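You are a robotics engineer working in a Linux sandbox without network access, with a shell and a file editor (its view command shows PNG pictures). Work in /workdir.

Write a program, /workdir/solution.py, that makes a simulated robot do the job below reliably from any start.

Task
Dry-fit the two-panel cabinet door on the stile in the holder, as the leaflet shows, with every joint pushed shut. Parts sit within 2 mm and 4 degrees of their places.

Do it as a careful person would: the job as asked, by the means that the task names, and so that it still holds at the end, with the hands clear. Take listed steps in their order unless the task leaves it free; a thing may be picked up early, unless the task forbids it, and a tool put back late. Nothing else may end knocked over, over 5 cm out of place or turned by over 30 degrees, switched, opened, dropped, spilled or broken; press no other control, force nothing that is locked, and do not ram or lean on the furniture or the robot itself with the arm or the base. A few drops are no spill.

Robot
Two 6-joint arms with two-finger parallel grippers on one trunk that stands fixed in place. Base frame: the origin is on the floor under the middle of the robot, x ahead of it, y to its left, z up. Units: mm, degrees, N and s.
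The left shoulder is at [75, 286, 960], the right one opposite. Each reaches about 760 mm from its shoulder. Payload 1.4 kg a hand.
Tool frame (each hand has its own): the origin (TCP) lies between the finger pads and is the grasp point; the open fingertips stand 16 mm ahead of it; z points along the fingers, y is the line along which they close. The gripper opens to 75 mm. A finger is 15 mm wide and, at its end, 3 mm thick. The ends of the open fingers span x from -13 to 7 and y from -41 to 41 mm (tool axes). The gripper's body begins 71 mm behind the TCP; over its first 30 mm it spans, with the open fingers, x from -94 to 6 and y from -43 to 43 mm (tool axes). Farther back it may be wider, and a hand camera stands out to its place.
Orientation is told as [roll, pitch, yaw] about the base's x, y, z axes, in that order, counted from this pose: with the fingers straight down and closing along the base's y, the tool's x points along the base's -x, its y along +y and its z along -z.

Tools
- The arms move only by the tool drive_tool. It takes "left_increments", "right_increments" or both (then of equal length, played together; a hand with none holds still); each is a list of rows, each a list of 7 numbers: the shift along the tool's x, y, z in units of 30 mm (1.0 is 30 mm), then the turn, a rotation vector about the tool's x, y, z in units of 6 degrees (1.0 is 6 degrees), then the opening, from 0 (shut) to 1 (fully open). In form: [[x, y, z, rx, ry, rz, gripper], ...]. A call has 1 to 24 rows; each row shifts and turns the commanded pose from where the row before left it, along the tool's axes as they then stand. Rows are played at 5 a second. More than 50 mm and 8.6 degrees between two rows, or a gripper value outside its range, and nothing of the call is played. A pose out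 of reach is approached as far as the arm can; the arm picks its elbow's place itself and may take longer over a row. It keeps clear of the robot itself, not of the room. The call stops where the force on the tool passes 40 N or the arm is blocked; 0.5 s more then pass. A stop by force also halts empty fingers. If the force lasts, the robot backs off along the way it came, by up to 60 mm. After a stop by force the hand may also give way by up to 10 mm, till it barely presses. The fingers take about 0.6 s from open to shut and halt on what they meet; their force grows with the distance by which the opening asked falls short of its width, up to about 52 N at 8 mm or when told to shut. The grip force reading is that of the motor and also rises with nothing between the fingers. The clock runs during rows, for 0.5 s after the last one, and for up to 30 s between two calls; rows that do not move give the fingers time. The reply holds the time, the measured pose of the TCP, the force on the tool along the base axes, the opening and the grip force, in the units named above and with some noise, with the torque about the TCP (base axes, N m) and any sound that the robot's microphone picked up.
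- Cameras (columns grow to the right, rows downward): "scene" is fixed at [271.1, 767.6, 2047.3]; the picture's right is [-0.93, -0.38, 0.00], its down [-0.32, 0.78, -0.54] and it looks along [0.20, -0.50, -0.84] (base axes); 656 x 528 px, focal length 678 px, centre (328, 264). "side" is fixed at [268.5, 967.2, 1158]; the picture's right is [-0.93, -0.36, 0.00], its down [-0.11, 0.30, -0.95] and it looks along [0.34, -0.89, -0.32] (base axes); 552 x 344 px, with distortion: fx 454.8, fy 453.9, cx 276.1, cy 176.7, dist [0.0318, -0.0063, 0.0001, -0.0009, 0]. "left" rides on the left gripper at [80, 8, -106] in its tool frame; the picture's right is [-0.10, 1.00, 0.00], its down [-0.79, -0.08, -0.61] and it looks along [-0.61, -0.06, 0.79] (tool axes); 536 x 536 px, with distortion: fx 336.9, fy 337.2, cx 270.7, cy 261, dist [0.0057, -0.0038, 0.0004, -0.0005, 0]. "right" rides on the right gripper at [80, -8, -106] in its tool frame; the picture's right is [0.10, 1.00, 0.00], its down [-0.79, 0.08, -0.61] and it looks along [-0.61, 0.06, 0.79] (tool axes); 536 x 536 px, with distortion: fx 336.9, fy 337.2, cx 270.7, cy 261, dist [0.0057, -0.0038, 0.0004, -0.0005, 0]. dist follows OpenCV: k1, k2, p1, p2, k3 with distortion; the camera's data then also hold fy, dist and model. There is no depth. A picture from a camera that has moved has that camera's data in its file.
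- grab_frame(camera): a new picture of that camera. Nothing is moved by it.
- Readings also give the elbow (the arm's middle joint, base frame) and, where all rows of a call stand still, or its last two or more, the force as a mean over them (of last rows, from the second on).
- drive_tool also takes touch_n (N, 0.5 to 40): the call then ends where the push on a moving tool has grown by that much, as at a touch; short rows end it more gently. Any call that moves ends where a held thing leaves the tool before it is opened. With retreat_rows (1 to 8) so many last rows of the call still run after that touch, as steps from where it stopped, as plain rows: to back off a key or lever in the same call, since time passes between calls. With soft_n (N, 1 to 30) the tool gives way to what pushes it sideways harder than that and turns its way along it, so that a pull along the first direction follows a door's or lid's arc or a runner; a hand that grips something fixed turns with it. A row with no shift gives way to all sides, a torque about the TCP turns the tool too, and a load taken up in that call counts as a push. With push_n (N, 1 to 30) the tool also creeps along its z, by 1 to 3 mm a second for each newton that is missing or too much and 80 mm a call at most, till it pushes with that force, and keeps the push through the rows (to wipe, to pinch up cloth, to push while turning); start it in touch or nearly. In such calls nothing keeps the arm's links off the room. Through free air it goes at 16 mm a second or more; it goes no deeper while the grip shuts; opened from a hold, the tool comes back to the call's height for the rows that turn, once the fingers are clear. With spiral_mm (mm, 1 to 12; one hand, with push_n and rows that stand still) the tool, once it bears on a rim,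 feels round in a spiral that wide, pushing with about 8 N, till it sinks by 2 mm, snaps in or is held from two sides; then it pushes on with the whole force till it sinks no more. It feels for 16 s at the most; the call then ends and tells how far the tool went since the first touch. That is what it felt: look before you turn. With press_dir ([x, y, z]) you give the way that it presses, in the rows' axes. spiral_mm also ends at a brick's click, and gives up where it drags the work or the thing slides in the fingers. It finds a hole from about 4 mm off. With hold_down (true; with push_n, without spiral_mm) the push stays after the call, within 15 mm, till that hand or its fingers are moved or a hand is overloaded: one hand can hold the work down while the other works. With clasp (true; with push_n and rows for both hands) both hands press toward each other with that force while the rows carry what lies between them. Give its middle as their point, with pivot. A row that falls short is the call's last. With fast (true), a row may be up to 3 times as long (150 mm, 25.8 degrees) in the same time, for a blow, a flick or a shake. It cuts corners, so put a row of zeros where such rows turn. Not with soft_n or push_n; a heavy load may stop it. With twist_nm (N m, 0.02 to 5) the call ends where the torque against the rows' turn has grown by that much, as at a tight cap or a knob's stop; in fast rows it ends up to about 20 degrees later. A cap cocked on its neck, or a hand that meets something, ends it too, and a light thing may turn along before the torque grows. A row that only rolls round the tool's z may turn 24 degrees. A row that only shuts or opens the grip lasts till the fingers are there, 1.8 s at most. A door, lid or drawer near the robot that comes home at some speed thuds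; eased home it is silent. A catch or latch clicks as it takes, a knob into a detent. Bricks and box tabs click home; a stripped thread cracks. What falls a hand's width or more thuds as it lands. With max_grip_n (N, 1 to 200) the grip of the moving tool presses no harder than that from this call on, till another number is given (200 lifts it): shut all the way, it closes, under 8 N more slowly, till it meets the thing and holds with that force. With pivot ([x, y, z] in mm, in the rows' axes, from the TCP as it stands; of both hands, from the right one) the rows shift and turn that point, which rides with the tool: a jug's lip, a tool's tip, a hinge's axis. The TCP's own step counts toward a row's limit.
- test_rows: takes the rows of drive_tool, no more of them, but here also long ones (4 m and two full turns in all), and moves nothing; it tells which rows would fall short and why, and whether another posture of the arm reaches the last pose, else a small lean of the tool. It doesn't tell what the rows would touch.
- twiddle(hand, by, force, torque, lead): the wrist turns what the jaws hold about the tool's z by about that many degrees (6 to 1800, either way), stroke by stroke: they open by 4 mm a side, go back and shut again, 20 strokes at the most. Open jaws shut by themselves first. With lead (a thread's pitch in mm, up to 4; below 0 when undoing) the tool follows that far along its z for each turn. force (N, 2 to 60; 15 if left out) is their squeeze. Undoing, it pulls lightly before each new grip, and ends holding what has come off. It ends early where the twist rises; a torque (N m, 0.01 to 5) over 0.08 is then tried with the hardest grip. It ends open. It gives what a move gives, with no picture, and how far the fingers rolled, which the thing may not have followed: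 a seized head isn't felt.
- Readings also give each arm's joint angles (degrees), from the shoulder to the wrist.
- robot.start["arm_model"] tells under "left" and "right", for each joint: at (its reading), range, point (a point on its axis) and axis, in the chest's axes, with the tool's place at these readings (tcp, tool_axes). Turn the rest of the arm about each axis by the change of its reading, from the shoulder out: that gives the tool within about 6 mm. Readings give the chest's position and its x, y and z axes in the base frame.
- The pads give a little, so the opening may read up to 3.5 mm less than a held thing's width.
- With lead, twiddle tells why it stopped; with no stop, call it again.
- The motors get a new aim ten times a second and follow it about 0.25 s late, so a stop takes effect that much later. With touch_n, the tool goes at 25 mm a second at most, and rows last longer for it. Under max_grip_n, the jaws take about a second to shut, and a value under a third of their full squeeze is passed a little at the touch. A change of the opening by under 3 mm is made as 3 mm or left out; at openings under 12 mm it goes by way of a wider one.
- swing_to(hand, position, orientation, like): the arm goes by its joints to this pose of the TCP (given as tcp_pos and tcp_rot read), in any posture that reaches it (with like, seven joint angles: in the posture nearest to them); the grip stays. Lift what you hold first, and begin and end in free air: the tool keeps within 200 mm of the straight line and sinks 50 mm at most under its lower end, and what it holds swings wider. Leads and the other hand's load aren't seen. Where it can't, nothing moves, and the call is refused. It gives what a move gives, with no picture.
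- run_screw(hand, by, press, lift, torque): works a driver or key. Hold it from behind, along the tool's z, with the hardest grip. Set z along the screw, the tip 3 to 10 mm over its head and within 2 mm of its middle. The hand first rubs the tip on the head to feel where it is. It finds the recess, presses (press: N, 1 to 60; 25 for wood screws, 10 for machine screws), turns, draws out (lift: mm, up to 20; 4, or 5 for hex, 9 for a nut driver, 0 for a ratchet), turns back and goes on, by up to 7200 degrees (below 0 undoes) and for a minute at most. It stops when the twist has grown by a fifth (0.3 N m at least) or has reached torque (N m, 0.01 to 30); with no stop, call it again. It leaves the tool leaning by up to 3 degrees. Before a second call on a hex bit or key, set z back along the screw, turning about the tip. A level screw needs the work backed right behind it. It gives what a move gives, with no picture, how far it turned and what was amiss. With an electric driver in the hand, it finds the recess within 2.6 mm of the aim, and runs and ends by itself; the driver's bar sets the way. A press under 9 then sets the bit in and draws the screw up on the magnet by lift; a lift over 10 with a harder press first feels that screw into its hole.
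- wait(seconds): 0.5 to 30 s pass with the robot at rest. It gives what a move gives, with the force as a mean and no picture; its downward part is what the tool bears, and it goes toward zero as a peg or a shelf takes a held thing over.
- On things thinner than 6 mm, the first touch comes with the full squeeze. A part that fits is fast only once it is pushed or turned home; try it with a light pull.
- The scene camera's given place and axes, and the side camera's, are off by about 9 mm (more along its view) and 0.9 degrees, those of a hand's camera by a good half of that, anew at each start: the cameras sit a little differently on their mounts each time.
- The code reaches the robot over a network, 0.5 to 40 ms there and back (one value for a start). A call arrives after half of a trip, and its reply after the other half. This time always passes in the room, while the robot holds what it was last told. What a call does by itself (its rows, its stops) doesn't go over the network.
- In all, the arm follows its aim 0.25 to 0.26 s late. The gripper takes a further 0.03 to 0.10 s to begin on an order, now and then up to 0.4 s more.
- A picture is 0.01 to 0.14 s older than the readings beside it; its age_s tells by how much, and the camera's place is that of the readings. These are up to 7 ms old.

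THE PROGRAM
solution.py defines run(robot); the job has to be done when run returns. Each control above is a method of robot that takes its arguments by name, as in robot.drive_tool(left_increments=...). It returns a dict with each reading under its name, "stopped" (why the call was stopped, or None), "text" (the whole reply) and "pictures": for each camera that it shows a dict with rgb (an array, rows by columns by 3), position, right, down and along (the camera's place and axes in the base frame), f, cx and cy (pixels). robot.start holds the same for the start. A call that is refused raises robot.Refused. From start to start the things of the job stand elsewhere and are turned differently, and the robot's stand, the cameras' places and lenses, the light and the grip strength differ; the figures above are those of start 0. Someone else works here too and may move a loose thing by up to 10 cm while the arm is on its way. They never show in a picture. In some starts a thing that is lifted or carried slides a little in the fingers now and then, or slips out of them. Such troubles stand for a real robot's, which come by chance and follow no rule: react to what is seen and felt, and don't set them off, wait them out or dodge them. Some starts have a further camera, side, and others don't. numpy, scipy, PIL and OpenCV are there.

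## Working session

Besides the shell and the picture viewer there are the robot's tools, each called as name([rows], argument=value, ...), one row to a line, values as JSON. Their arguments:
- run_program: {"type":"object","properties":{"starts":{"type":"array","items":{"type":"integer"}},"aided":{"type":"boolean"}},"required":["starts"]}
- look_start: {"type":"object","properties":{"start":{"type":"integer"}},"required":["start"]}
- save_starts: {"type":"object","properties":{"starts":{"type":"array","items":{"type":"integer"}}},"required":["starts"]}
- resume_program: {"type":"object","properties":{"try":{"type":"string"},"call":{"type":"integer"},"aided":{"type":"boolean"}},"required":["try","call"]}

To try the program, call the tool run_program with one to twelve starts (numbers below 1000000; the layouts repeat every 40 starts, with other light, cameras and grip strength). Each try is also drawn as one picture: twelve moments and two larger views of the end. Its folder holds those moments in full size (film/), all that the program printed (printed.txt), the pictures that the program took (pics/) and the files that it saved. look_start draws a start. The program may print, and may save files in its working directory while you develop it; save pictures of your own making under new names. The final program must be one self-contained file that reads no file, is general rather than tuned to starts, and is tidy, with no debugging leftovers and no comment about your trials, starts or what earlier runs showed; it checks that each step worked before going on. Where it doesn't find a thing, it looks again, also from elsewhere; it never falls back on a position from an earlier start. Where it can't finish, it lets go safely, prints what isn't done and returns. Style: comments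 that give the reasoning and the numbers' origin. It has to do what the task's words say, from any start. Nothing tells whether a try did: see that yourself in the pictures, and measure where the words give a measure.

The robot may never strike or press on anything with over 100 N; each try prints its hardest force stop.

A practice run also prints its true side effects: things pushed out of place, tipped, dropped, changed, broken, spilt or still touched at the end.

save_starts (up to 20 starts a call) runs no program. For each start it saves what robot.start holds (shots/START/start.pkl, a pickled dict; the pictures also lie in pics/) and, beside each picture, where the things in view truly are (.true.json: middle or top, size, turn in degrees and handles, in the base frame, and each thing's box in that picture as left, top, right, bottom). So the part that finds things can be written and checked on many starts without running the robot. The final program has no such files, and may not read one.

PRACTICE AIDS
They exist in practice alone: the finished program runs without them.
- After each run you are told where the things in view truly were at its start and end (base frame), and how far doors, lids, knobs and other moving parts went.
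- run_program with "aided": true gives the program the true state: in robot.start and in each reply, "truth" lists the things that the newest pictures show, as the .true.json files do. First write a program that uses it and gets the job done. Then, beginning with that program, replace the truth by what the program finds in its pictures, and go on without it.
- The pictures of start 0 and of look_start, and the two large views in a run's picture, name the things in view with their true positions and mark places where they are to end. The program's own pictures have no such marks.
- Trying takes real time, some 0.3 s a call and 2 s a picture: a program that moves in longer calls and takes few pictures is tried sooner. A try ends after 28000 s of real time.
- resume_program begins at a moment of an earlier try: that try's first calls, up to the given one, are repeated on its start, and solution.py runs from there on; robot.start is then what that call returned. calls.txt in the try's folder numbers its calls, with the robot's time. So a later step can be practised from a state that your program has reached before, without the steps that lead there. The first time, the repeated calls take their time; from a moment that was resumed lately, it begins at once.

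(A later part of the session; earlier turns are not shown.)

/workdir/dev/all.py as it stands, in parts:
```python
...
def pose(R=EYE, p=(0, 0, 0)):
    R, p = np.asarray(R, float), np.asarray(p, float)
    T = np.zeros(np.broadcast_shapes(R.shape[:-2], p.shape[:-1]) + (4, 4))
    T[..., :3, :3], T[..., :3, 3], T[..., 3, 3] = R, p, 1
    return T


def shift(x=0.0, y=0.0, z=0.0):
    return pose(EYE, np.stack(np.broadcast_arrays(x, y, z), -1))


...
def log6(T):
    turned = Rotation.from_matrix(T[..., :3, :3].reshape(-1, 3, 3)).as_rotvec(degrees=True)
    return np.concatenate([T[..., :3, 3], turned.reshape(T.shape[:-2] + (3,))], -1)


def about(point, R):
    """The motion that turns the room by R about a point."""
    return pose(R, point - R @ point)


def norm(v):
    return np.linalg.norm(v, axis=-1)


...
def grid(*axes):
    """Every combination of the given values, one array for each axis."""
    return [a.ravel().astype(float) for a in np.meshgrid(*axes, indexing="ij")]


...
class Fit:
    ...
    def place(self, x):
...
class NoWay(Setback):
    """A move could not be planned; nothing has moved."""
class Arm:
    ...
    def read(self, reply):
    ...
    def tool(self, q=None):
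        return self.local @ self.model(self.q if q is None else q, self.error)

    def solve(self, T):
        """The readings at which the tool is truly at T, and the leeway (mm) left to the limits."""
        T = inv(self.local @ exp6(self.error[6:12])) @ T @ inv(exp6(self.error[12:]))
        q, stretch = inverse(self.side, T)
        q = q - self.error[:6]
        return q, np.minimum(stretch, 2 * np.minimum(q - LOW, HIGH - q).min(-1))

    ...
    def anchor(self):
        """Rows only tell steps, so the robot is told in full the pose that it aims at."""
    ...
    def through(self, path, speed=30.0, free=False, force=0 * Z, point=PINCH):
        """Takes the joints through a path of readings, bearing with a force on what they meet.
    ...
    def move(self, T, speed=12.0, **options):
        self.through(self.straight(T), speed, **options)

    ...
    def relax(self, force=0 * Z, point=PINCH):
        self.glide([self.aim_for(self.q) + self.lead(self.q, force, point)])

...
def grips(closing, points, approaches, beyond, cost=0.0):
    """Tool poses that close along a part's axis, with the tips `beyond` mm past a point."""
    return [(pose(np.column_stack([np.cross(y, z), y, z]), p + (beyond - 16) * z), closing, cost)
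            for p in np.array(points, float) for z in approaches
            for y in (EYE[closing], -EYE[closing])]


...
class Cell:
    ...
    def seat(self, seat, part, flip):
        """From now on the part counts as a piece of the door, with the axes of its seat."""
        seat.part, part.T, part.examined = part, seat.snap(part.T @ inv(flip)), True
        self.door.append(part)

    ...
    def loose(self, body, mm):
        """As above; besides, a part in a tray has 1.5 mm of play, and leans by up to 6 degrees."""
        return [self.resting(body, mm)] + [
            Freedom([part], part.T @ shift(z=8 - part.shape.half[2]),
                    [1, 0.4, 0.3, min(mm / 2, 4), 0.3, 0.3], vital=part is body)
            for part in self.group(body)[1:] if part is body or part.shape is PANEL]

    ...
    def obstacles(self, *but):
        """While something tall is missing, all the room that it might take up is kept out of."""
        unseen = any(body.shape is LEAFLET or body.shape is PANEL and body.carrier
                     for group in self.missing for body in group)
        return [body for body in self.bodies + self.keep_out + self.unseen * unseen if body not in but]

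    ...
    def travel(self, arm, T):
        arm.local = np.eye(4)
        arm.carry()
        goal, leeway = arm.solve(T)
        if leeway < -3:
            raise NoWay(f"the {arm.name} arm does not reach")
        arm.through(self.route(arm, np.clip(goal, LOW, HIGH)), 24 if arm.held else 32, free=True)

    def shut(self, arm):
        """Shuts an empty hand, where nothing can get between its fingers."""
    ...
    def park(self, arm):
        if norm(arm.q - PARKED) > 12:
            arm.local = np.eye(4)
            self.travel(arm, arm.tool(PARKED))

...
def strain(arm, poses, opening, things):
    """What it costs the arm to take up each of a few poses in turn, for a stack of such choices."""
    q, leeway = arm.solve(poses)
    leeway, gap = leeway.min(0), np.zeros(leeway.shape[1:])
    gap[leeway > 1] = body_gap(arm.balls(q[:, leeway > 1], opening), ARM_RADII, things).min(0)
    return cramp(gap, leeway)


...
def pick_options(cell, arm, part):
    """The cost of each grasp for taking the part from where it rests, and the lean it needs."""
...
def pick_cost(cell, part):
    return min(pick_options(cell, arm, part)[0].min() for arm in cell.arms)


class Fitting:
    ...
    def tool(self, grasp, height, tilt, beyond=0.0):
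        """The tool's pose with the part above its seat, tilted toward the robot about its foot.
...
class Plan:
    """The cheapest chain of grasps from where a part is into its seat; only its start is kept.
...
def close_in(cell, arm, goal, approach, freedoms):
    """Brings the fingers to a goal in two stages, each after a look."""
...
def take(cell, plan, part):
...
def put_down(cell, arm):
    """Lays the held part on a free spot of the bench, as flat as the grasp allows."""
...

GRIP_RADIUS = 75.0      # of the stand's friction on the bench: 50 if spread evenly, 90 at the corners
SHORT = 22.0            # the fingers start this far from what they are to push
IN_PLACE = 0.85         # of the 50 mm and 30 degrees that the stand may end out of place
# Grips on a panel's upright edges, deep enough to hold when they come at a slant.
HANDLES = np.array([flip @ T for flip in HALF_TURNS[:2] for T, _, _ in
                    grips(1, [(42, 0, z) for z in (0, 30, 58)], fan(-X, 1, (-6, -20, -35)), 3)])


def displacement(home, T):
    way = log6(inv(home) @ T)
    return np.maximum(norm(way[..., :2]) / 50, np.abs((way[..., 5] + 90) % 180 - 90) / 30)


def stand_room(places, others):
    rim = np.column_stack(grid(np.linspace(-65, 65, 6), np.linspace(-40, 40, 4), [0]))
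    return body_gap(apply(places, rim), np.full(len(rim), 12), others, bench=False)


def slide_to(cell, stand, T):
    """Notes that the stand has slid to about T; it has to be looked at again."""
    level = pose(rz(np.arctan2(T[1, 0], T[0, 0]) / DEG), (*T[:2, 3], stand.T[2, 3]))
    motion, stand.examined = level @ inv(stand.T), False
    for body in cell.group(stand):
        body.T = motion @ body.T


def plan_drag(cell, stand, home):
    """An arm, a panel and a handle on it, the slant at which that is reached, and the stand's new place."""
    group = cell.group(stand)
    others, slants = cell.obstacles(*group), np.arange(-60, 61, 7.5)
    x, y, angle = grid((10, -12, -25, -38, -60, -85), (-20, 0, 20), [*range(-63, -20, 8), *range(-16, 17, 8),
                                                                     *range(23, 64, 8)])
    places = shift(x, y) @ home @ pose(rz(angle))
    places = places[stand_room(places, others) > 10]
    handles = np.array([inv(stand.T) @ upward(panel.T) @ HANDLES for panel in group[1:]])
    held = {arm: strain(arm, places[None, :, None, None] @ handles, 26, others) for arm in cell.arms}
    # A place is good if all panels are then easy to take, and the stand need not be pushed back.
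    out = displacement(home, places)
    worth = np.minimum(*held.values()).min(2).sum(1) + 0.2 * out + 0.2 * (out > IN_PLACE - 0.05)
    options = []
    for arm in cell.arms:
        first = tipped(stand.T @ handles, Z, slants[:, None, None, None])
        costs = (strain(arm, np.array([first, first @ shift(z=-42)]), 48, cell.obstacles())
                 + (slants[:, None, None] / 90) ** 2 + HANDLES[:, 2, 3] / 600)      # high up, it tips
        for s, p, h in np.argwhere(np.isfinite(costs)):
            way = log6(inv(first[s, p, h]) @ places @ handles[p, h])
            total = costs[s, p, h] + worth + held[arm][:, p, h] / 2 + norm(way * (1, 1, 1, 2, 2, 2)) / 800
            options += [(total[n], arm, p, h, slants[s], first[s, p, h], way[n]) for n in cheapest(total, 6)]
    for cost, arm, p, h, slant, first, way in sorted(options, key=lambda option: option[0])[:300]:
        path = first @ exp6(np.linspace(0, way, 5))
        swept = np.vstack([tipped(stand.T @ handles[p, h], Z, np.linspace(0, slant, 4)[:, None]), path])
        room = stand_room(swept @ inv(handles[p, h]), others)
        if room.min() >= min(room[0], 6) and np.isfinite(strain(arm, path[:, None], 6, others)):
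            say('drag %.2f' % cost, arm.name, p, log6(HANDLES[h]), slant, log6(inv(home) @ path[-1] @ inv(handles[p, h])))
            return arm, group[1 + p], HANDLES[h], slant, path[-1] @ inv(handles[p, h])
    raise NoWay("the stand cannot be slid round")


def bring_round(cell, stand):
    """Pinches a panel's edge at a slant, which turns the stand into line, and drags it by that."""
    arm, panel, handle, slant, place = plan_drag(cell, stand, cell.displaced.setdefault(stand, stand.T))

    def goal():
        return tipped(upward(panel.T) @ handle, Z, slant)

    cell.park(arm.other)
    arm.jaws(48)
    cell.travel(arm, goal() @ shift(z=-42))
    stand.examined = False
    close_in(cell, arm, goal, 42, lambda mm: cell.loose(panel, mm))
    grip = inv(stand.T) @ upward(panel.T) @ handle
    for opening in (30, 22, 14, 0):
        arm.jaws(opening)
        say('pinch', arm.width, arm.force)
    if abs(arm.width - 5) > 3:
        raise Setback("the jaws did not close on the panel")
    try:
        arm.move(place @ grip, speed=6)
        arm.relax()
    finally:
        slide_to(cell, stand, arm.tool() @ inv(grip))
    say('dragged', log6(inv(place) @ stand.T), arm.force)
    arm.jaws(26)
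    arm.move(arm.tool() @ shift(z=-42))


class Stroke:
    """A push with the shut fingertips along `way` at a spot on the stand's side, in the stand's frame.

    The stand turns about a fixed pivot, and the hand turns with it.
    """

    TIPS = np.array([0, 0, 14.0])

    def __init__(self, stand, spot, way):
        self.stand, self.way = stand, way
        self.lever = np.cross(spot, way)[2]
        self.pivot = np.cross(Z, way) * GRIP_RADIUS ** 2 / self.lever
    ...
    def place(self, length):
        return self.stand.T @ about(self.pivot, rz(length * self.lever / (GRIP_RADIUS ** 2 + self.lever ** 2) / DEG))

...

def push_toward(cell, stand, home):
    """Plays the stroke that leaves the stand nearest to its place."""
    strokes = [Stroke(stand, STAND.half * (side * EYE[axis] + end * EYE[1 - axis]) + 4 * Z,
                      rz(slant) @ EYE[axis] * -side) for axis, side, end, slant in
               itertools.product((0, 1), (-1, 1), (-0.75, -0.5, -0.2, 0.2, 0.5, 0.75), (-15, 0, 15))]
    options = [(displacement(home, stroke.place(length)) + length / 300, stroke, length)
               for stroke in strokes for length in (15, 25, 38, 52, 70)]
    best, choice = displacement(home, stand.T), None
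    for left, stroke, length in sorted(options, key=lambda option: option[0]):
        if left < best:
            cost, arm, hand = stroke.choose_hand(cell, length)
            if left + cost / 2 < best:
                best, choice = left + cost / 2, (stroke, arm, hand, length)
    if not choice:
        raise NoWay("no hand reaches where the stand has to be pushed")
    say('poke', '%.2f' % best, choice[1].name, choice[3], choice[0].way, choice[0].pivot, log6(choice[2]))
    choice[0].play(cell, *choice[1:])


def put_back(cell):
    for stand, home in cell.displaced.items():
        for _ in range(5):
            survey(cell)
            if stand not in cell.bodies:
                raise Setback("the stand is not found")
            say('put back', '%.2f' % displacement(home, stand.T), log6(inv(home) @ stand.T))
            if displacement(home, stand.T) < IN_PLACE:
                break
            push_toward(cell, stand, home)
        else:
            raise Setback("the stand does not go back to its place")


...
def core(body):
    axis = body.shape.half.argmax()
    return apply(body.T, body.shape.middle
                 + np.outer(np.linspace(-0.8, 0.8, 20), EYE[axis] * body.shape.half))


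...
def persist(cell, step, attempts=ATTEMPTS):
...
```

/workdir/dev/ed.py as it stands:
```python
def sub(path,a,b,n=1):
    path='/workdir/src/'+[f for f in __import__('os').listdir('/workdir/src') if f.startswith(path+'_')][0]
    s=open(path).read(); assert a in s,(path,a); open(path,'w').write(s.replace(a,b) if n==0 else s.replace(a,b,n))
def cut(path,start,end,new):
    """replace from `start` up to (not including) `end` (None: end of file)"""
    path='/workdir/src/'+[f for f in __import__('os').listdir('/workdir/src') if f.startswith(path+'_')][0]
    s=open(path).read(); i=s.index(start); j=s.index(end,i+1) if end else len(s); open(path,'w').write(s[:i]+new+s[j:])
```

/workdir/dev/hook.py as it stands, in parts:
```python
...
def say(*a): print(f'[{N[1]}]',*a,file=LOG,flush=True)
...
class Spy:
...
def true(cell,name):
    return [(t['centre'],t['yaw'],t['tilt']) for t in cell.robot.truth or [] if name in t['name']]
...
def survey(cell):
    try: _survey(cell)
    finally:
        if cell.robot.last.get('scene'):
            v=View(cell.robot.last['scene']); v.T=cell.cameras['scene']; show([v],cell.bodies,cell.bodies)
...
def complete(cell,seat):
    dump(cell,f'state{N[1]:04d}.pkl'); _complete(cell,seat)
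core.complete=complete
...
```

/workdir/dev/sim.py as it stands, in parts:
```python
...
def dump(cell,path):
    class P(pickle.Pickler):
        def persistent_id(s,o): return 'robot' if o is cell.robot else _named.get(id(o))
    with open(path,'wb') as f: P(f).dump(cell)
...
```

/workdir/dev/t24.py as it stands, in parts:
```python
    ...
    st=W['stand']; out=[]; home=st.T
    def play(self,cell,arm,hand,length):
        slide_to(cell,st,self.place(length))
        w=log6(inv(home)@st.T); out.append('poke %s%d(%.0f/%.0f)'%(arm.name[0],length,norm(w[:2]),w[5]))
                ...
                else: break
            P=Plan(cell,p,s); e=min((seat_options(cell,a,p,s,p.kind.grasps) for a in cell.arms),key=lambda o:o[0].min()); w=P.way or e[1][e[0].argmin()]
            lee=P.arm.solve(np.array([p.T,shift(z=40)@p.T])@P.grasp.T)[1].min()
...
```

View /workdir/runs/030_start21/pics/000_scene.png

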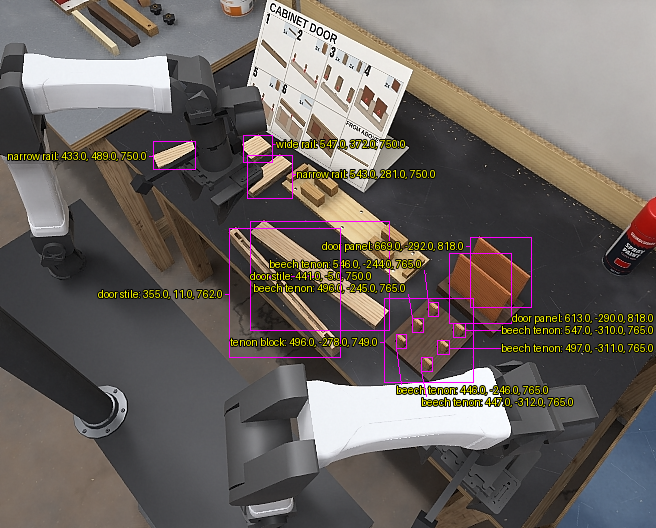

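```bash
cd /workdir; cat > /tmp/e2.py <<'E'
from ed import *
cut('i','''GRIP_RADIUS = 75.0''','''def displacement(''','''GRIP_RADIUS = 75.0      # of the stand's friction on the bench: 50 if spread evenly, 90 at the corners
IN_PLACE = 0.85         # of the 50 mm and 30 degrees that the stand may end out of place
# Grips on a panel's upright edges, deep enough to hold when they come at a slant.
HANDLES = np.array([flip @ T for flip in HALF_TURNS[:2] for T, _, _ in
                    grips(1, [(42, 0, z) for z in (0, 30, 58)], fan(-X, 1, (-6, -20, -35)), 3)])


class Stroke:
    """A push with the shut fingertips along `way` at a spot on the stand's side, in the stand's frame.

    The stand turns about a fixed pivot through the poses `path`, and the hand turns with it.
    """

    TIPS = np.array([0, 0, 14.0])

    def __init__(self, spot, way, length):
        self.spot, self.way, self.length, lever = spot, way, length, np.cross(spot, way)[2]
        pivot, angle = np.cross(Z, way) * GRIP_RADIUS ** 2 / lever, length * lever / (GRIP_RADIUS ** 2 + lever ** 2)
        self.path = about(pivot, rz(np.linspace(0, angle / DEG, 5)))

    def short_of(self, hand):
        return shift(*-22 * self.way) @ hand

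    def choose_hand(self, cell, stand):
        """The cost of this push, with the arm and the hand's pose that are best for it."""
        group = cell.group(stand)
        others, places = cell.obstacles(*group), stand.T @ self.path
        heading, dip, roll = grid(np.arctan2(self.way[1], self.way[0]) / DEG + np.arange(-45, 46, 15),
                                  (25, 35, 45, 60, 75), range(-90, 91, 45))
        R = rz(heading) @ ry(dip - 90) @ DOWN @ rz(roll)
        hands = pose(R, self.spot - R @ self.TIPS)
        start = stand.T @ self.short_of(hands)
        pushing = np.array([*(places[::2, None] @ hands), places[-1] @ hands @ shift(z=-40)])
        costs = [strain(arm, np.array([start @ shift(z=-40), start]), 0, others + group)
                 + strain(arm, pushing, 0, others) for arm in cell.arms]
        arm, hand = np.unravel_index(np.argmin(costs), np.shape(costs))
        return np.min(costs) if slides_freely(places, others) else np.inf, cell.arms[arm], hands[hand]

    def play(self, cell, stand, arm, hand):
        cell.park(arm.other)
        cell.shut(arm)
        cell.travel(arm, stand.T @ self.short_of(hand) @ shift(z=-40))
        stand.examined = False
        close_in(cell, arm, lambda: stand.T @ self.short_of(hand), 40, lambda mm: cell.loose(stand, mm))
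        places = stand.T @ self.path
        # It takes about 1 N to slide the empty stand.
        arm.through(list(arm.solve(places @ hand)[0]), 6, point=self.TIPS, force=places[2, :3, :3] @ self.way)
        slide_to(cell, stand, places[-1])
        say('stroke', self.length, log6(stand.T), log6(inv(stand.T @ hand) @ arm.tool()))
        arm.move(shift(*-8 * stand.T[:3, :3] @ self.way) @ arm.tool() @ shift(z=-35))


STROKES = [Stroke(STAND.half * (side * EYE[axis] + end * EYE[1 - axis]) + 4 * Z, rz(slant) @ EYE[axis] * -side,
                  length) for axis, side, end, slant, length in itertools.product(
                      (0, 1), (-1, 1), (-0.8, -0.5, -0.2, 0.2, 0.5, 0.8), (-15, 0, 15), (15, 25, 38, 52, 70))]


''')
sub('i','''def slide_to(''','''def slides_freely(places, others):
    room = stand_room(places, others)
    return room.min() >= min(room[0], 6)


def slide_to(''')
cut('i','''    x, y, angle = grid((10, -12''','''    handles = np.array(''','''    x, y, angle = cell.rng.normal((-18, 0, 0), (26, 20, 30), (1500, 3)).T
    places = shift(x, y) @ home @ pose(rz(angle))
    places = places[stand_room(places, others) > 8]
''')
cut('i','''    # A place is good if all''','''    options = []''','''    # A place is good if all panels are easy to take there, and it is near the old one, or else one
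    # push away from the robot brings the stand back.
    pushed = displacement(home, places[:, None] @ np.array([stroke.path[-1] for stroke in STROKES]))
    pushed[places[:, 0, :3] @ np.array([stroke.way for stroke in STROKES]).T < 0.6] = np.inf
    out = displacement(home, places)
    worth = np.minimum(*held.values()).min(2).sum(1) + np.where(
        out < IN_PLACE - 0.05, 0.2 * out, 0.3 + 0.1 * out + np.maximum(pushed.min(1) - 0.5, 0))
''')
sub('i','''        room = stand_room(swept @ inv(handles[p, h]), others)
        if room.min() >= min(room[0], 6) and np''','''        if slides_freely(swept @ inv(handles[p, h]), others) and np''')
cut('i','''class Stroke:
    """A push with the shut fingertips along `way` at a spot on the stand's side, in the stand's frame.

    The stand turns about a fixed pivot, and the hand''','''def put_back(''','''def push_toward(cell, stand, home):
    """Plays the stroke that leaves the stand nearest to its place."""
    best, choice = np.inf, None
    for stroke in STROKES:
        left = displacement(home, stand.T @ stroke.path[-1]) + stroke.length / 300
        if left < min(best, displacement(home, stand.T)):
            cost, arm, hand = stroke.choose_hand(cell, stand)
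            if left + cost / 2 < best:
                best, choice = left + cost / 2, (stroke, arm, hand)
    if not choice:
        raise NoWay("no hand reaches where the stand has to be pushed")
    stroke, arm, hand = choice
    say('poke', '%.2f' % best, arm.name, stroke.length, stroke.way, stroke.spot, log6(hand))
    stroke.play(cell, stand, arm, hand)


''')
sub('a','''    return pose(R, point - R @ point)''','''    return pose(R, point - R @ point)''')
E
PYTHONPATH=dev python3 /tmp/e2.py
cd dev; python3 - <<'E'
s=open('t24.py').read()
s=s.replace("def play(self,cell,arm,hand,length):\n        slide_to(cell,st,self.place(length))","def play(self,cell,st,arm,hand):\n        slide_to(cell,st,st.T@self.path[-1]); length=self.length")
s=s.replace("P=Plan(cell,p,s); e=","if len(sys.argv)>5: p.T=s.T; p.carrier=None; cell.seat(s,p,np.eye(4)); out.append('|'); continue\n            P=Plan(cell,p,s); e=")
open('t24.py','w').write(s)
E
(python3 t24.py $(seq 0 19) > o1.txt 2>&1 &  python3 t24.py $(seq 20 39) > o2.txt 2>&1; wait); cat o1.txt o2.txt
```

```text
0 647 r z31 p6 s-52(65/-47) | | poke r70(41/-24) 2s
1 597 r z7 p35 s30(15/28) | | poke r52(18/8) 4s
2 547 r z7 p35 s-15(13/-16) | | 2s
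3 497 | | 0s
4 547 r z7 p35 s-15(15/-15) | | 4s
5 597 r z65 p35 s22(39/24) | | 3s
6 647 r z4 p20 s-30(9/-35) | | poke r52(18/-15) 4s
7 597 | | 0s
8 547 r z7 p35 s-22(28/-22) | | 4s
9 547 | | 0s
10 597 r z4 p20 s-30(27/-31) | | poke r70(14/-5) 4s
11 597 | | 0s
12 547 | | 0s
13 547 r z7 p35 s-30(19/-24) | | 3s
14 647 r z7 p35 s-38(6/-33) | | poke r25(20/-24) 4s
15 597 r z4 p20 s-30(10/-39) | | poke r52(37/-21) 2s
16 497 r z7 p35 s-15(13/-16) | | 5s
17 647 r z31 p6 s-45(55/-41) | | poke r70(26/-14) 4s
18 497 r z7 p35 s-30(36/-24) | r z7 p35 s-8(33/-29) | poke r52(16/-10) 7s
19 597 r z4 p20 s-15(10/-22) | | 3s
20 547 | r z4 p20 s-8(5/-5) | 2s
21 597 r z7 p35 s-30(57/-40) | | poke r70(30/-18) 2s
22 497 | r z65 p35 s15(16/12) | 2s
23 497 | r z4 p20 s15(9/9) | 2s
24 597 r z7 p35 s-15(9/-21) | | 1s
25 597 r z7 p35 s8(17/16) | | 2s
26 547 r z65 p35 s8(28/19) | | 5s
27 547 r z4 p20 s-30(37/-24) | | 4s
28 547 | r z4 p20 s-15(13/-11) | 2s
29 547 r z7 p35 s-38(9/-35) | | poke r52(18/-15) 5s
30 547 r z4 p20 s-38(24/-41) | | poke r70(27/-15) 4s
31 547 | r z65 p35 s30(20/13) | 3s
32 597 r z65 p35 s15(31/19) | | 4s
33 547 r z7 p35 s-22(37/-24) | | 4s
34 547 | | 0s
35 647 r z65 p35 s45(30/32) | | poke r52(24/14) 4s
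36 597 r z31 p6 s-52(4/-53) | | poke r52(42/-36) poke r15(47/-31) no hand reaches where the stand has to be pushed 5s
37 647 r z4 p20 s22(4/22) | | 2s
38 647 r z31 p6 s-45(42/-41) | | poke r70(5/-14) 3s
39 547 r z4 p20 s-45(24/-41) | | poke r70(31/-17) 5s
```

```bash
cd /workdir; cat dev/stub.py; cat >> dev/hook.py <<'E'
def stand_test(robot):
    import traceback, types
    robot=Spy(robot); cell=Cell(robot)
    core.print=lambda *a: say('PRINT',*a)
    def one():
        for count in range(4):
            if not (cell.left.held or cell.right.held):
                survey(cell)
                part=min([b for b in cell.bodies if b.shape is PANEL and b.carrier],key=lambda p:min(pick_cost(cell,p),9)+p.T[0,3]/200)
                say('pick cost',pick_cost(cell,part),true(cell,'stand'))
                if pick_cost(cell,part)>.3+.2*count:
                    dump(cell,f'state{N[1]:04d}.pkl'); bring_round(cell,part.carrier); continue
                o=min([(*pick_options(cell,a,part),a) for a in cell.arms],key=lambda o:o[0].min()); i=o[0].argmin()
                take(cell,types.SimpleNamespace(arm=o[2],grasp=part.kind.grasps[i],lean=0),part)
            return put_down(cell,cell.left if cell.left.held else cell.right)
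    try:
        for arm in cell.arms: arm.anchor()
        persist(cell,functools.partial(find_holder,cell),3); cell.missing+=kit()
        for k in range(2): say('===== panel',k); persist(cell,one,3)
        say('===== back'); dump(cell,f'state{N[1]:04d}.pkl'); persist(cell,functools.partial(put_back,cell),3)
        say('end',true(cell,'stand'))
    except Exception: say(traceback.format_exc()[-1500:]); print('EXC')
    print('calls',N[1])
E
cat > solution.py <<'E'
import sys
sys.path.insert(0,'/workdir/dev')
def run(robot):
    import hook
    hook.stand_test(robot)
E
```

```text
import os; os.environ['OMP_NUM_THREADS']='1'
import sys; sys.path.insert(0,'/workdir/dev')
from hook import go
def run(robot): go(robot)
```

run_program(starts=[0,6,21,35], aided=true)

```text
start 0: the program ran to its end; ended at 455 s after 201 calls; force stops 0; side effects: none; picture: runs/031_start0/film.png
truly, at the start (base frame, mm): door stile middle [437.0, -79.0, 750.0], turned -94.0 degrees; narrow rail middle [562.0, 185.0, 750.0], turned -91.0 degrees; wide rail middle [493.0, 270.0, 750.0], turned -96.0 degrees; narrow rail middle [495.0, 394.0, 750.0], turned -75.0 degrees; beech tenon middle [421.0, -368.0, 765.0], turned -87.0 degrees; beech tenon middle [424.0, -433.0, 765.0], turned -87.0 degrees; beech tenon middle [471.0, -365.0, 765.0], turned -87.0 degrees; beech tenon middle [474.0, -431.0, 765.0], turned -87.0 degrees; beech tenon middle [521.0, -363.0, 765.0], turned -87.0 degrees; beech tenon middle [524.0, -429.0, 765.0], turned -87.0 degrees; door panel middle [760.0, -313.0, 818.0], turned -86.0 degrees; door panel middle [816.0, -308.0, 818.0], turned -86.0 degrees; door stile middle [666.0, -74.0, 774.0], turned 38.0 degrees; tenon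 block middle [472.0, -398.0, 749.0], turned -87.0 degrees
truly, at the end (base frame, mm): door stile middle [437.0, -79.0, 750.0], turned -94.0 degrees; narrow rail middle [562.0, 185.0, 750.0], turned -91.0 degrees; wide rail middle [493.0, 270.0, 750.0], turned -96.0 degrees; narrow rail middle [495.0, 394.0, 750.0], turned -75.0 degrees; beech tenon middle [421.0, -368.0, 765.0], turned -87.0 degrees; beech tenon middle [424.0, -433.0, 765.0], turned -87.0 degrees; beech tenon middle [471.0, -365.0, 765.0], turned -87.0 degrees; beech tenon middle [474.0, -431.0, 765.0], turned -87.0 degrees; beech tenon middle [521.0, -363.0, 765.0], turned -87.0 degrees; beech tenon middle [524.0, -429.0, 765.0], turned -87.0 degrees; door panel middle [627.0, -477.0, 743.0], turned -38.0 degrees; door panel middle [818.0, -151.0, 743.0], turned -1.0 degrees; door stile middle [666.0, -74.0, 774.0], turned 38.0 degrees; panel stand middle [790.0, -312.0, 753.0], turned -66.0 degrees; tenon block middle [472.0, -398.0, 749.0], turned -87.0 degrees; lid middle [987.0, -550.0, 913.0], turned -78.0 degrees
calls 201

start 6: the program ran to its end; ended at 425 s after 174 calls; force stops 0; side effects: none; picture: runs/031_start6/film.png
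truly, at the start (base frame, mm): door stile middle [440.0, 58.0, 750.0], turned -93.0 degrees; narrow rail middle [480.0, 320.0, 750.0], turned -78.0 degrees; wide rail middle [510.0, 423.0, 750.0], turned -84.0 degrees; narrow rail middle [502.0, 500.0, 750.0], turned -94.0 degrees; beech tenon middle [431.0, -222.0, 765.0], turned -85.0 degrees; beech tenon middle [437.0, -288.0, 765.0], turned -85.0 degrees; beech tenon middle [481.0, -218.0, 765.0], turned -85.0 degrees; beech tenon middle [487.0, -284.0, 765.0], turned -85.0 degrees; beech tenon middle [531.0, -214.0, 765.0], turned -85.0 degrees; beech tenon middle [537.0, -280.0, 765.0], turned -85.0 degrees; door panel middle [661.0, -270.0, 818.0], turned -90.0 degrees; door panel middle [717.0, -270.0, 818.0], turned -90.0 degrees; door stile middle [719.0, 164.0, 762.0], turned 88.0 degrees; tenon block middle [484.0, -251.0, 749.0], turned -85.0 degrees
truly, at the end (base frame, mm): door stile middle [440.0, 58.0, 750.0], turned -93.0 degrees; narrow rail middle [480.0, 320.0, 750.0], turned -78.0 degrees; wide rail middle [510.0, 423.0, 750.0], turned -84.0 degrees; narrow rail middle [502.0, 500.0, 750.0], turned -94.0 degrees; beech tenon middle [431.0, -222.0, 765.0], turned -85.0 degrees; beech tenon middle [437.0, -288.0, 765.0], turned -85.0 degrees; beech tenon middle [481.0, -218.0, 765.0], turned -85.0 degrees; beech tenon middle [487.0, -284.0, 765.0], turned -85.0 degrees; beech tenon middle [529.0, -214.0, 766.0], turned -85.0 degrees; beech tenon middle [537.0, -280.0, 765.0], turned -85.0 degrees; door panel middle [507.0, -376.0, 752.0], turned -178.0 degrees; door panel middle [546.0, -134.0, 766.0], turned -161.0 degrees; door stile middle [719.0, 164.0, 762.0], turned 88.0 degrees
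EXC
calls 174

start 21: the program ran to its end; ended at 321 s after 147 calls; force stops 0; side effects: none; picture: runs/031_start21/film.png
truly, at the start (base frame, mm): door stile middle [441.0, -5.0, 750.0], turned -84.0 degrees; narrow rail middle [543.0, 281.0, 750.0], turned -89.0 degrees; wide rail middle [547.0, 372.0, 750.0], turned -93.0 degrees; narrow rail middle [433.0, 489.0, 750.0], turned -105.0 degrees; beech tenon middle [446.0, -246.0, 765.0], turned -89.0 degrees; beech tenon middle [447.0, -312.0, 765.0], turned -89.0 degrees; beech tenon middle [496.0, -245.0, 765.0], turned -89.0 degrees; beech tenon middle [497.0, -311.0, 765.0], turned -89.0 degrees; beech tenon middle [546.0, -244.0, 765.0], turned -89.0 degrees; beech tenon middle [547.0, -310.0, 765.0], turned -89.0 degrees; door panel middle [613.0, -290.0, 818.0], turned -92.0 degrees; door panel middle [669.0, -292.0, 818.0], turned -92.0 degrees; door stile middle [355.0, 11.0, 762.0], turned -94.0 degrees; tenon block middle [496.0, -278.0, 749.0], turned -89.0 degrees
truly, at the end (base frame, mm): door stile middle [441.0, -5.0, 750.0], turned -84.0 degrees; narrow rail middle [543.0, 281.0, 750.0], turned -89.0 degrees; wide rail middle [547.0, 372.0, 750.0], turned -93.0 degrees; narrow rail middle [433.0, 489.0, 750.0], turned -105.0 degrees; beech tenon middle [446.0, -246.0, 765.0], turned -89.0 degrees; beech tenon middle [447.0, -312.0, 765.0], turned -89.0 degrees; beech tenon middle [496.0, -245.0, 765.0], turned -89.0 degrees; beech tenon middle [497.0, -311.0, 765.0], turned -89.0 degrees; beech tenon middle [546.0, -244.0, 765.0], turned -89.0 degrees; beech tenon middle [547.0, -310.0, 765.0], turned -89.0 degrees; door panel middle [460.0, -420.0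, 743.0], turned -180.0 degrees; door panel middle [696.0, -33.0, 749.0], turned -178.0 degrees; door stile middle [355.0, 11.0, 762.0], turned -94.0 degrees; panel stand middle [667.0, -270.0, 753.0], turned -106.0 degrees; tenon block middle [496.0, -278.0, 749.0], turned -89.0 degrees; spray can middle [937.0, -450.0, 829.0], turned -78.0 degrees
calls 147

start 35: the program ran to its end; ended at 426 s after 197 calls; force stops 0; side effects: none; picture: runs/031_start35/film.png
truly, at the start (base frame, mm): door stile middle [490.0, -25.0, 750.0], turned -109.0 degrees; narrow rail middle [515.0, 221.0, 750.0], turned -75.0 degrees; wide rail middle [517.0, 330.0, 750.0], turned -94.0 degrees; narrow rail middle [531.0, 430.0, 750.0], turned -69.0 degrees; beech tenon middle [477.0, -350.0, 765.0], turned -70.0 degrees; beech tenon middle [499.0, -412.0, 765.0], turned -70.0 degrees; beech tenon middle [524.0, -333.0, 765.0], turned -70.0 degrees; beech tenon middle [546.0, -395.0, 765.0], turned -70.0 degrees; beech tenon middle [571.0, -315.0, 765.0], turned -70.0 degrees; beech tenon middle [593.0, -377.0, 765.0], turned -70.0 degrees; door panel middle [672.0, -321.0, 818.0], turned -77.0 degrees; door panel middle [727.0, -309.0, 818.0], turned -77.0 degrees; door stile middle [647.0, -10.0, 774.0], turned -90.0 degrees; tenon block middle [535.0, -364.0, 749.0], turned -70.0 degrees
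truly, at the end (base frame, mm): door stile middle [490.0, -25.0, 750.0], turned -109.0 degrees; narrow rail middle [515.0, 221.0, 750.0], turned -75.0 degrees; wide rail middle [517.0, 330.0, 750.0], turned -94.0 degrees; narrow rail middle [531.0, 430.0, 750.0], turned -69.0 degrees; beech tenon middle [477.0, -350.0, 765.0], turned -70.0 degrees; beech tenon middle [499.0, -412.0, 765.0], turned -70.0 degrees; beech tenon middle [524.0, -333.0, 765.0], turned -70.0 degrees; beech tenon middle [546.0, -395.0, 765.0], turned -70.0 degrees; beech tenon middle [571.0, -315.0, 765.0], turned -70.0 degrees; beech tenon middle [590.0, -376.0, 767.0], turned -72.0 degrees; door panel middle [610.0, -466.0, 753.0], turned 31.0 degrees; door panel middle [657.0, -485.0, 753.0], turned -42.0 degrees; door stile middle [647.0, -10.0, 774.0], turned -90.0 degrees; tenon block middle [535.0, -364.0, 749.0], turned -70.0 degrees; panel stand middle [715.0, -345.0, 753.0], turned -59.0 degrees; lid middle [987.0, -500.0, 913.0], turned -78.0 degrees
calls 197
```

```bash
cd /workdir; cat trc ev mo; for s in 0 6 21 35; do echo "#### $s"; ./trc $s | grep '=====\|SETBACK\|drag\|pinch\|poke\|stroke\|put back\|pick cost\|MOVED\|end \|Error\|Traceback\|clamped' | cut -c1-210; done
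```

```text
#!/bin/bash
# tr [start] : newest trace
d=$(ls -d /workdir/runs/*start$1 | tail -1); cat $d/trace.txt | sed 's/  */ /g; s/\[ /[/g; s/ \]/]/g' | cut -c1-${W:-240}
#!/bin/bash
# ev START : the events of the newest run
W=${W:-170} ./trc $1 | grep -v 'look L.*True\|show L\|PRINT setback\|] line \|] ev \|] find \|] examine \|clamped'
#!/usr/bin/env python3
# mo START n1 n2 ... [-s scale] : mosaic of look pictures of the newest run
import sys,glob,cv2,numpy as np
a=sys.argv[1:]; s=None
if '-s' in a: s=float(a[-1]); a=a[:-2]
d=sorted(glob.glob(f'/workdir/runs/*start{a[0]}'))[-1] if '_' not in a[0] else '/workdir/runs/'+a[0]
ims=[cv2.imread(f'{d}/L{int(n):03d}.jpg') for n in a[1:]]
s=s or (1 if len(ims)==1 else .65)
ims=[cv2.resize(i,None,fx=s,fy=s,interpolation=cv2.INTER_AREA) for i in ims]
h=max(i.shape[0] for i in ims); w=max(i.shape[1] for i in ims)
ims=[np.pad(i,((0,h-i.shape[0]),(0,w-i.shape[1]),(0,0))) for i in ims]; n=min(2,len(ims))
while len(ims)%n: ims.append(0*ims[0])
cv2.imwrite('/workdir/dev/m.png',np.vstack([np.hstack(ims[i:i+n]) for i in range(0,len(ims),n)]))
#### 0
[6] ===== panel 0
[58] pick cost inf []
[58] drag 1.43 right 0 [-54.2 0. 62.4 0. 110. -0.] 52.5 [27.4 -57.5 0.2 0. 0. 36.3]
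[68] pinch 29.9 [-3.1 -0.2 -0.6]
[69] pinch 22.1 [-0.8 0.1 -0.1]
[70] MOVED panel stand [4. -3. 0. 10.]
[70] pinch 15.2 [-1.2 0.2 -0.1]
[71] MOVED panel stand [7. -7. 0. 8.]
[71] pinch 0.0 [-1.9 0.5 0.3]
[71] SETBACK the jaws did not close on the panel
[81] pick cost inf [([802.0, -320.0, 753.0], -68.0, 0)]
[81] drag 0.87 right 0 [-54.2 0. 34.4 0. 110. -0.] 45.0 [22.3 -56.8 0.2 0. 0. 41.4]
[88] pinch 29.9 [-1.4 -0.2 0.3]
[89] pinch 22.1 [-1.5 0.1 1.]
[90] MOVED panel stand [18. -2. 0. 13.]
[90] pinch 14.0 [-2.8 0.2 0.]
[91] MOVED panel stand [12. 19. 0. 26.]
[91] pinch 4.6 [-0.1 0.2 0.4]
[92] MOVED panel stand [-61. -36. 0. -14.]
[93] dragged [-0.1 15.3 0.5 -0.1 0.2 1.2] [0.4 0.6 0.7]
[101] pick cost 0.0 [([771.0, -339.0, 753.0], -43.0, 0)]
[110] clamped 5.3 [0.5 -0. -0.3 -0. 0.1 -0.]
[118] ===== panel 1
[122] pick cost 0.6815431884653655 [([771.0, -339.0, 753.0], -43.0, 0)]
[122] drag 0.95 right 0 [-54.2 0. 62.4 0. 110. -0.] 22.5 [22.8 -53.3 0.2 -0. 0. 45.6]
[130] pinch 30.1 [-2.1 0. 0.8]
[131] pinch 22.3 [-2.6 -0.3 0.3]
[132] pinch 14.3 [-1. 0.1 0.2]
[133] MOVED panel stand [28. -2. 0. 23.]
[133] pinch 5.3 [0. 0.2 0.6]
[134] MOVED panel stand [-46. 0. 0. -19.]
[135] dragged [0.9 5.6 1.3 -0.1 0.2 0.6] [1. -0.3 0.7]
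[143] pick cost 0.21339078264308117 [([753.0, -341.0, 753.0], -39.0, 0)]
[152] clamped 5.3 [0.2 -0. 0.4 -0. 0. -0.]
[160] ===== back
[178] SETBACK the panel is not seen clearly
[186] put back 1.56 [27.7 -43.4 1.4 0.1 0. 46.9]
[186] poke 0.93 right 70 [0. 1. 0.] [-60. -50. 4.] [-65.7 -59.9 12. 38.4 143.5 74.7]
[193] MOVED panel stand [31. 25. 0. -23.]
[194] MOVED panel stand [6. 4. 0. -4.]
[194] stroke 70 [772.4 -329.8 754.7 0. 0. -65.3] [3.2 -0.7 -0.7 -0.6 0.7 -0.4]
[201] put back 0.66 [1.8 -1.2 0.8 -0.3 0.1 19.9]
[201] end [([790.0, -312.0, 753.0], -66.0, 0)]
#### 6
[5] ===== panel 0
[57] pick cost inf []
[57] drag 0.61 right 0 [54.2 0. 4.4 147.4 0. -103.2] -30.0 [-5.4 -6.4 0. 0. 0. -33.2]
[68] pinch 29.9 [-1.9 -0.1 1.2]
[69] pinch 22.1 [-2.5 0.9 -0.2]
[70] MOVED panel stand [5. -1. 0. -5.]
[70] pinch 14.3 [-2.7 0.7 0.3]
[71] MOVED panel stand [19. -17. 0. -26.]
[71] pinch 5.7 [-0.9 0.7 0.5]
[72] MOVED panel stand [-19. 14. 0. -4.]
[73] dragged [7.5 14.6 -0.2 -0.1 -0.3 -1.3] [-3.8 2. -0.2]
[81] pick cost 0.0 [([697.0, -274.0, 753.0], -125.0, 0)]
[88] clamped 5.2 [0.6 -0. -0. -0. 0.1 -0.]
[96] ===== panel 1
[101] pick cost 0.24721215871676974 [([697.0, -274.0, 753.0], -125.0, 0)]
[109] clamped 5.2 [-0.4 0. -0.9 0. -0. -0.]
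[117] ===== back
[134] SETBACK the panel is not seen clearly
[153] SETBACK the panel is not seen clearly
[171] SETBACK the panel is not seen clearly
[174] Traceback (most recent call last):
 say('===== back'); dump(cell,f'state{N[1]:04d}.pkl'); persist(cell,functools.partial(put_back,cell),3)
#### 21
[5] ===== panel 0
[59] pick cost inf []
[59] drag 0.61 right 0 [52.6 0. 7.5 159.7 0. -83.1] -30.0 [35.3 -0.4 0. 0. 0. -30.9]
[74] pinch 30.0 [0.6 -0.3 0.2]
[75] pinch 22.0 [-0.1 -1. 0.9]
[76] MOVED panel stand [4. -3. 0. -8.]
[76] pinch 14.1 [-1.1 1.2 -0.3]
[77] MOVED panel stand [15. -15. 0. -22.]
[77] pinch 5.9 [-1.9 0.5 -0.4]
[78] MOVED panel stand [-14. -8. 0. 0.]
[79] dragged [-6.7 1.8 0.2 -0.3 -0.2 0.8] [3.1 -1.1 0.4]
[86] pick cost 0.0 [([649.0, -317.0, 753.0], -122.0, 0)]
[95] clamped 5.1 [-0.1 -0. -0.5 0. 0.1 0.]
[103] ===== panel 1
[108] pick cost 0.0733058205436384 [([648.0, -317.0, 753.0], -122.0, 0)]
[118] clamped 5.1 [1.6 0. 0.9 -0. 0.3 0.]
[126] ===== back
[132] put back 0.98 [26.6 5. 0.3 -0.1 -0. -29.3]
[132] poke 0.62 right 52 [-1. -0. -0.] [75. 40. 4.] [84. 31. 9.9 51.5 -124.4 -79.3]
[140] MOVED panel stand [18. 47. 0. 16.]
[140] stroke 52 [667.4 -291.7 753.3 0. 0. -104.9] [3.6 1.1 1.1 -0.4 0.4 -0.2]
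[147] put back 0.64 [-23. 22. 0.4 -0.2 0.1 -13.4]
[147] end [([667.0, -270.0, 753.0], -106.0, 0)]
#### 35
[5] ===== panel 0
[57] pick cost inf []
[57] drag 0.28 right 0 [-54.2 0. 4.4 0. 110. -0.] 22.5 [-12.8 -32.2 0.1 -0. -0. 21.]
[73] pinch 30.0 [-3.1 -1.5 0.4]
[74] pinch 22.0 [-0.5 -0.6 0.5]
[75] pinch 14.0 [-2. -0.7 0.]
[76] MOVED panel stand [13. 13. 0. 22.]
[76] pinch 5.3 [1.1 0.8 0.3]
[77] MOVED panel stand [-41. -10. 0. 0.]
[78] dragged [-0.6 8.2 -0.1 -0.4 -0.1 0.6] [-1. -0.9 -0.5]
[85] pick cost 0.0 [([675.0, -311.0, 753.0], -55.0, 0)]
[93] clamped 5.2 [-1.2 -0. 0.1 -0. 0. 0.]
[101] ===== panel 1
[108] pick cost 0.4442487172659194 [([675.0, -311.0, 753.0], -56.0, 0)]
[108] drag 0.45 right 0 [-54.2 0. 4.4 0. 110. -0.] 7.5 [-6.6 -17.1 0.1 0. -0. 30.3]
[117] pinch 30.2 [-2.5 -1.8 0.4]
[118] pinch 22.2 [-2.6 -1.2 0.3]
[119] pinch 14.2 [-1.1 0.5 0.7]
[120] MOVED panel stand [7. 0. 0. 7.]
[120] pinch 5.3 [-2.9 -1.6 0.4]
[122] dragged [-1. 0.7 -0. -0.4 -0. -0.2] [3.2 1.5 0.2]
[133] pick cost 0.0 [([683.0, -312.0, 753.0], -47.0, 0)]
[143] clamped 5.3 [-0.9 0. 0.7 -0. -0.1 0.]
[151] ===== back
[169] SETBACK not found: panel
[178] put back 0.98 [-10. -19. 0.2 -0.9 0.4 29.3]
[178] poke 0.61 right 52 [1. 0.3 0.] [-75. 25. 4.] [-80.7 15.1 12. -17.8 135. 56.2]
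[190] MOVED panel stand [32. -34. 0. -11.]
[190] stroke 52 [705.1 -321.2 751.5 -0. -0. -64.2] [-1.5 2.6 -1.5 0.2 0.8 -0.]
[197] put back 0.65 [32. 4.7 -0.8 -0.6 0.2 17.7]
[197] end [([715.0, -345.0, 753.0], -59.0, 0)]
```

```bash
cd /workdir; cat > /tmp/e3.py <<'E'
from ed import *
sub('i','''    try:
        arm.move(place @ grip, speed=6)
        arm.relax()
''','''    try:
        way = (place @ grip - arm.tool())[:3, 3] * (1, 1, 0)
        arm.move(place @ grip, speed=6, force=way / max(norm(way), 15) * 2)     # 2 N slide it
        arm.relax()
''')
E
PYTHONPATH=dev python3 /tmp/e3.py; cp dev/stub.py solution.py; cd dev; python3 -c "import core"
```

```text
(no output)
```

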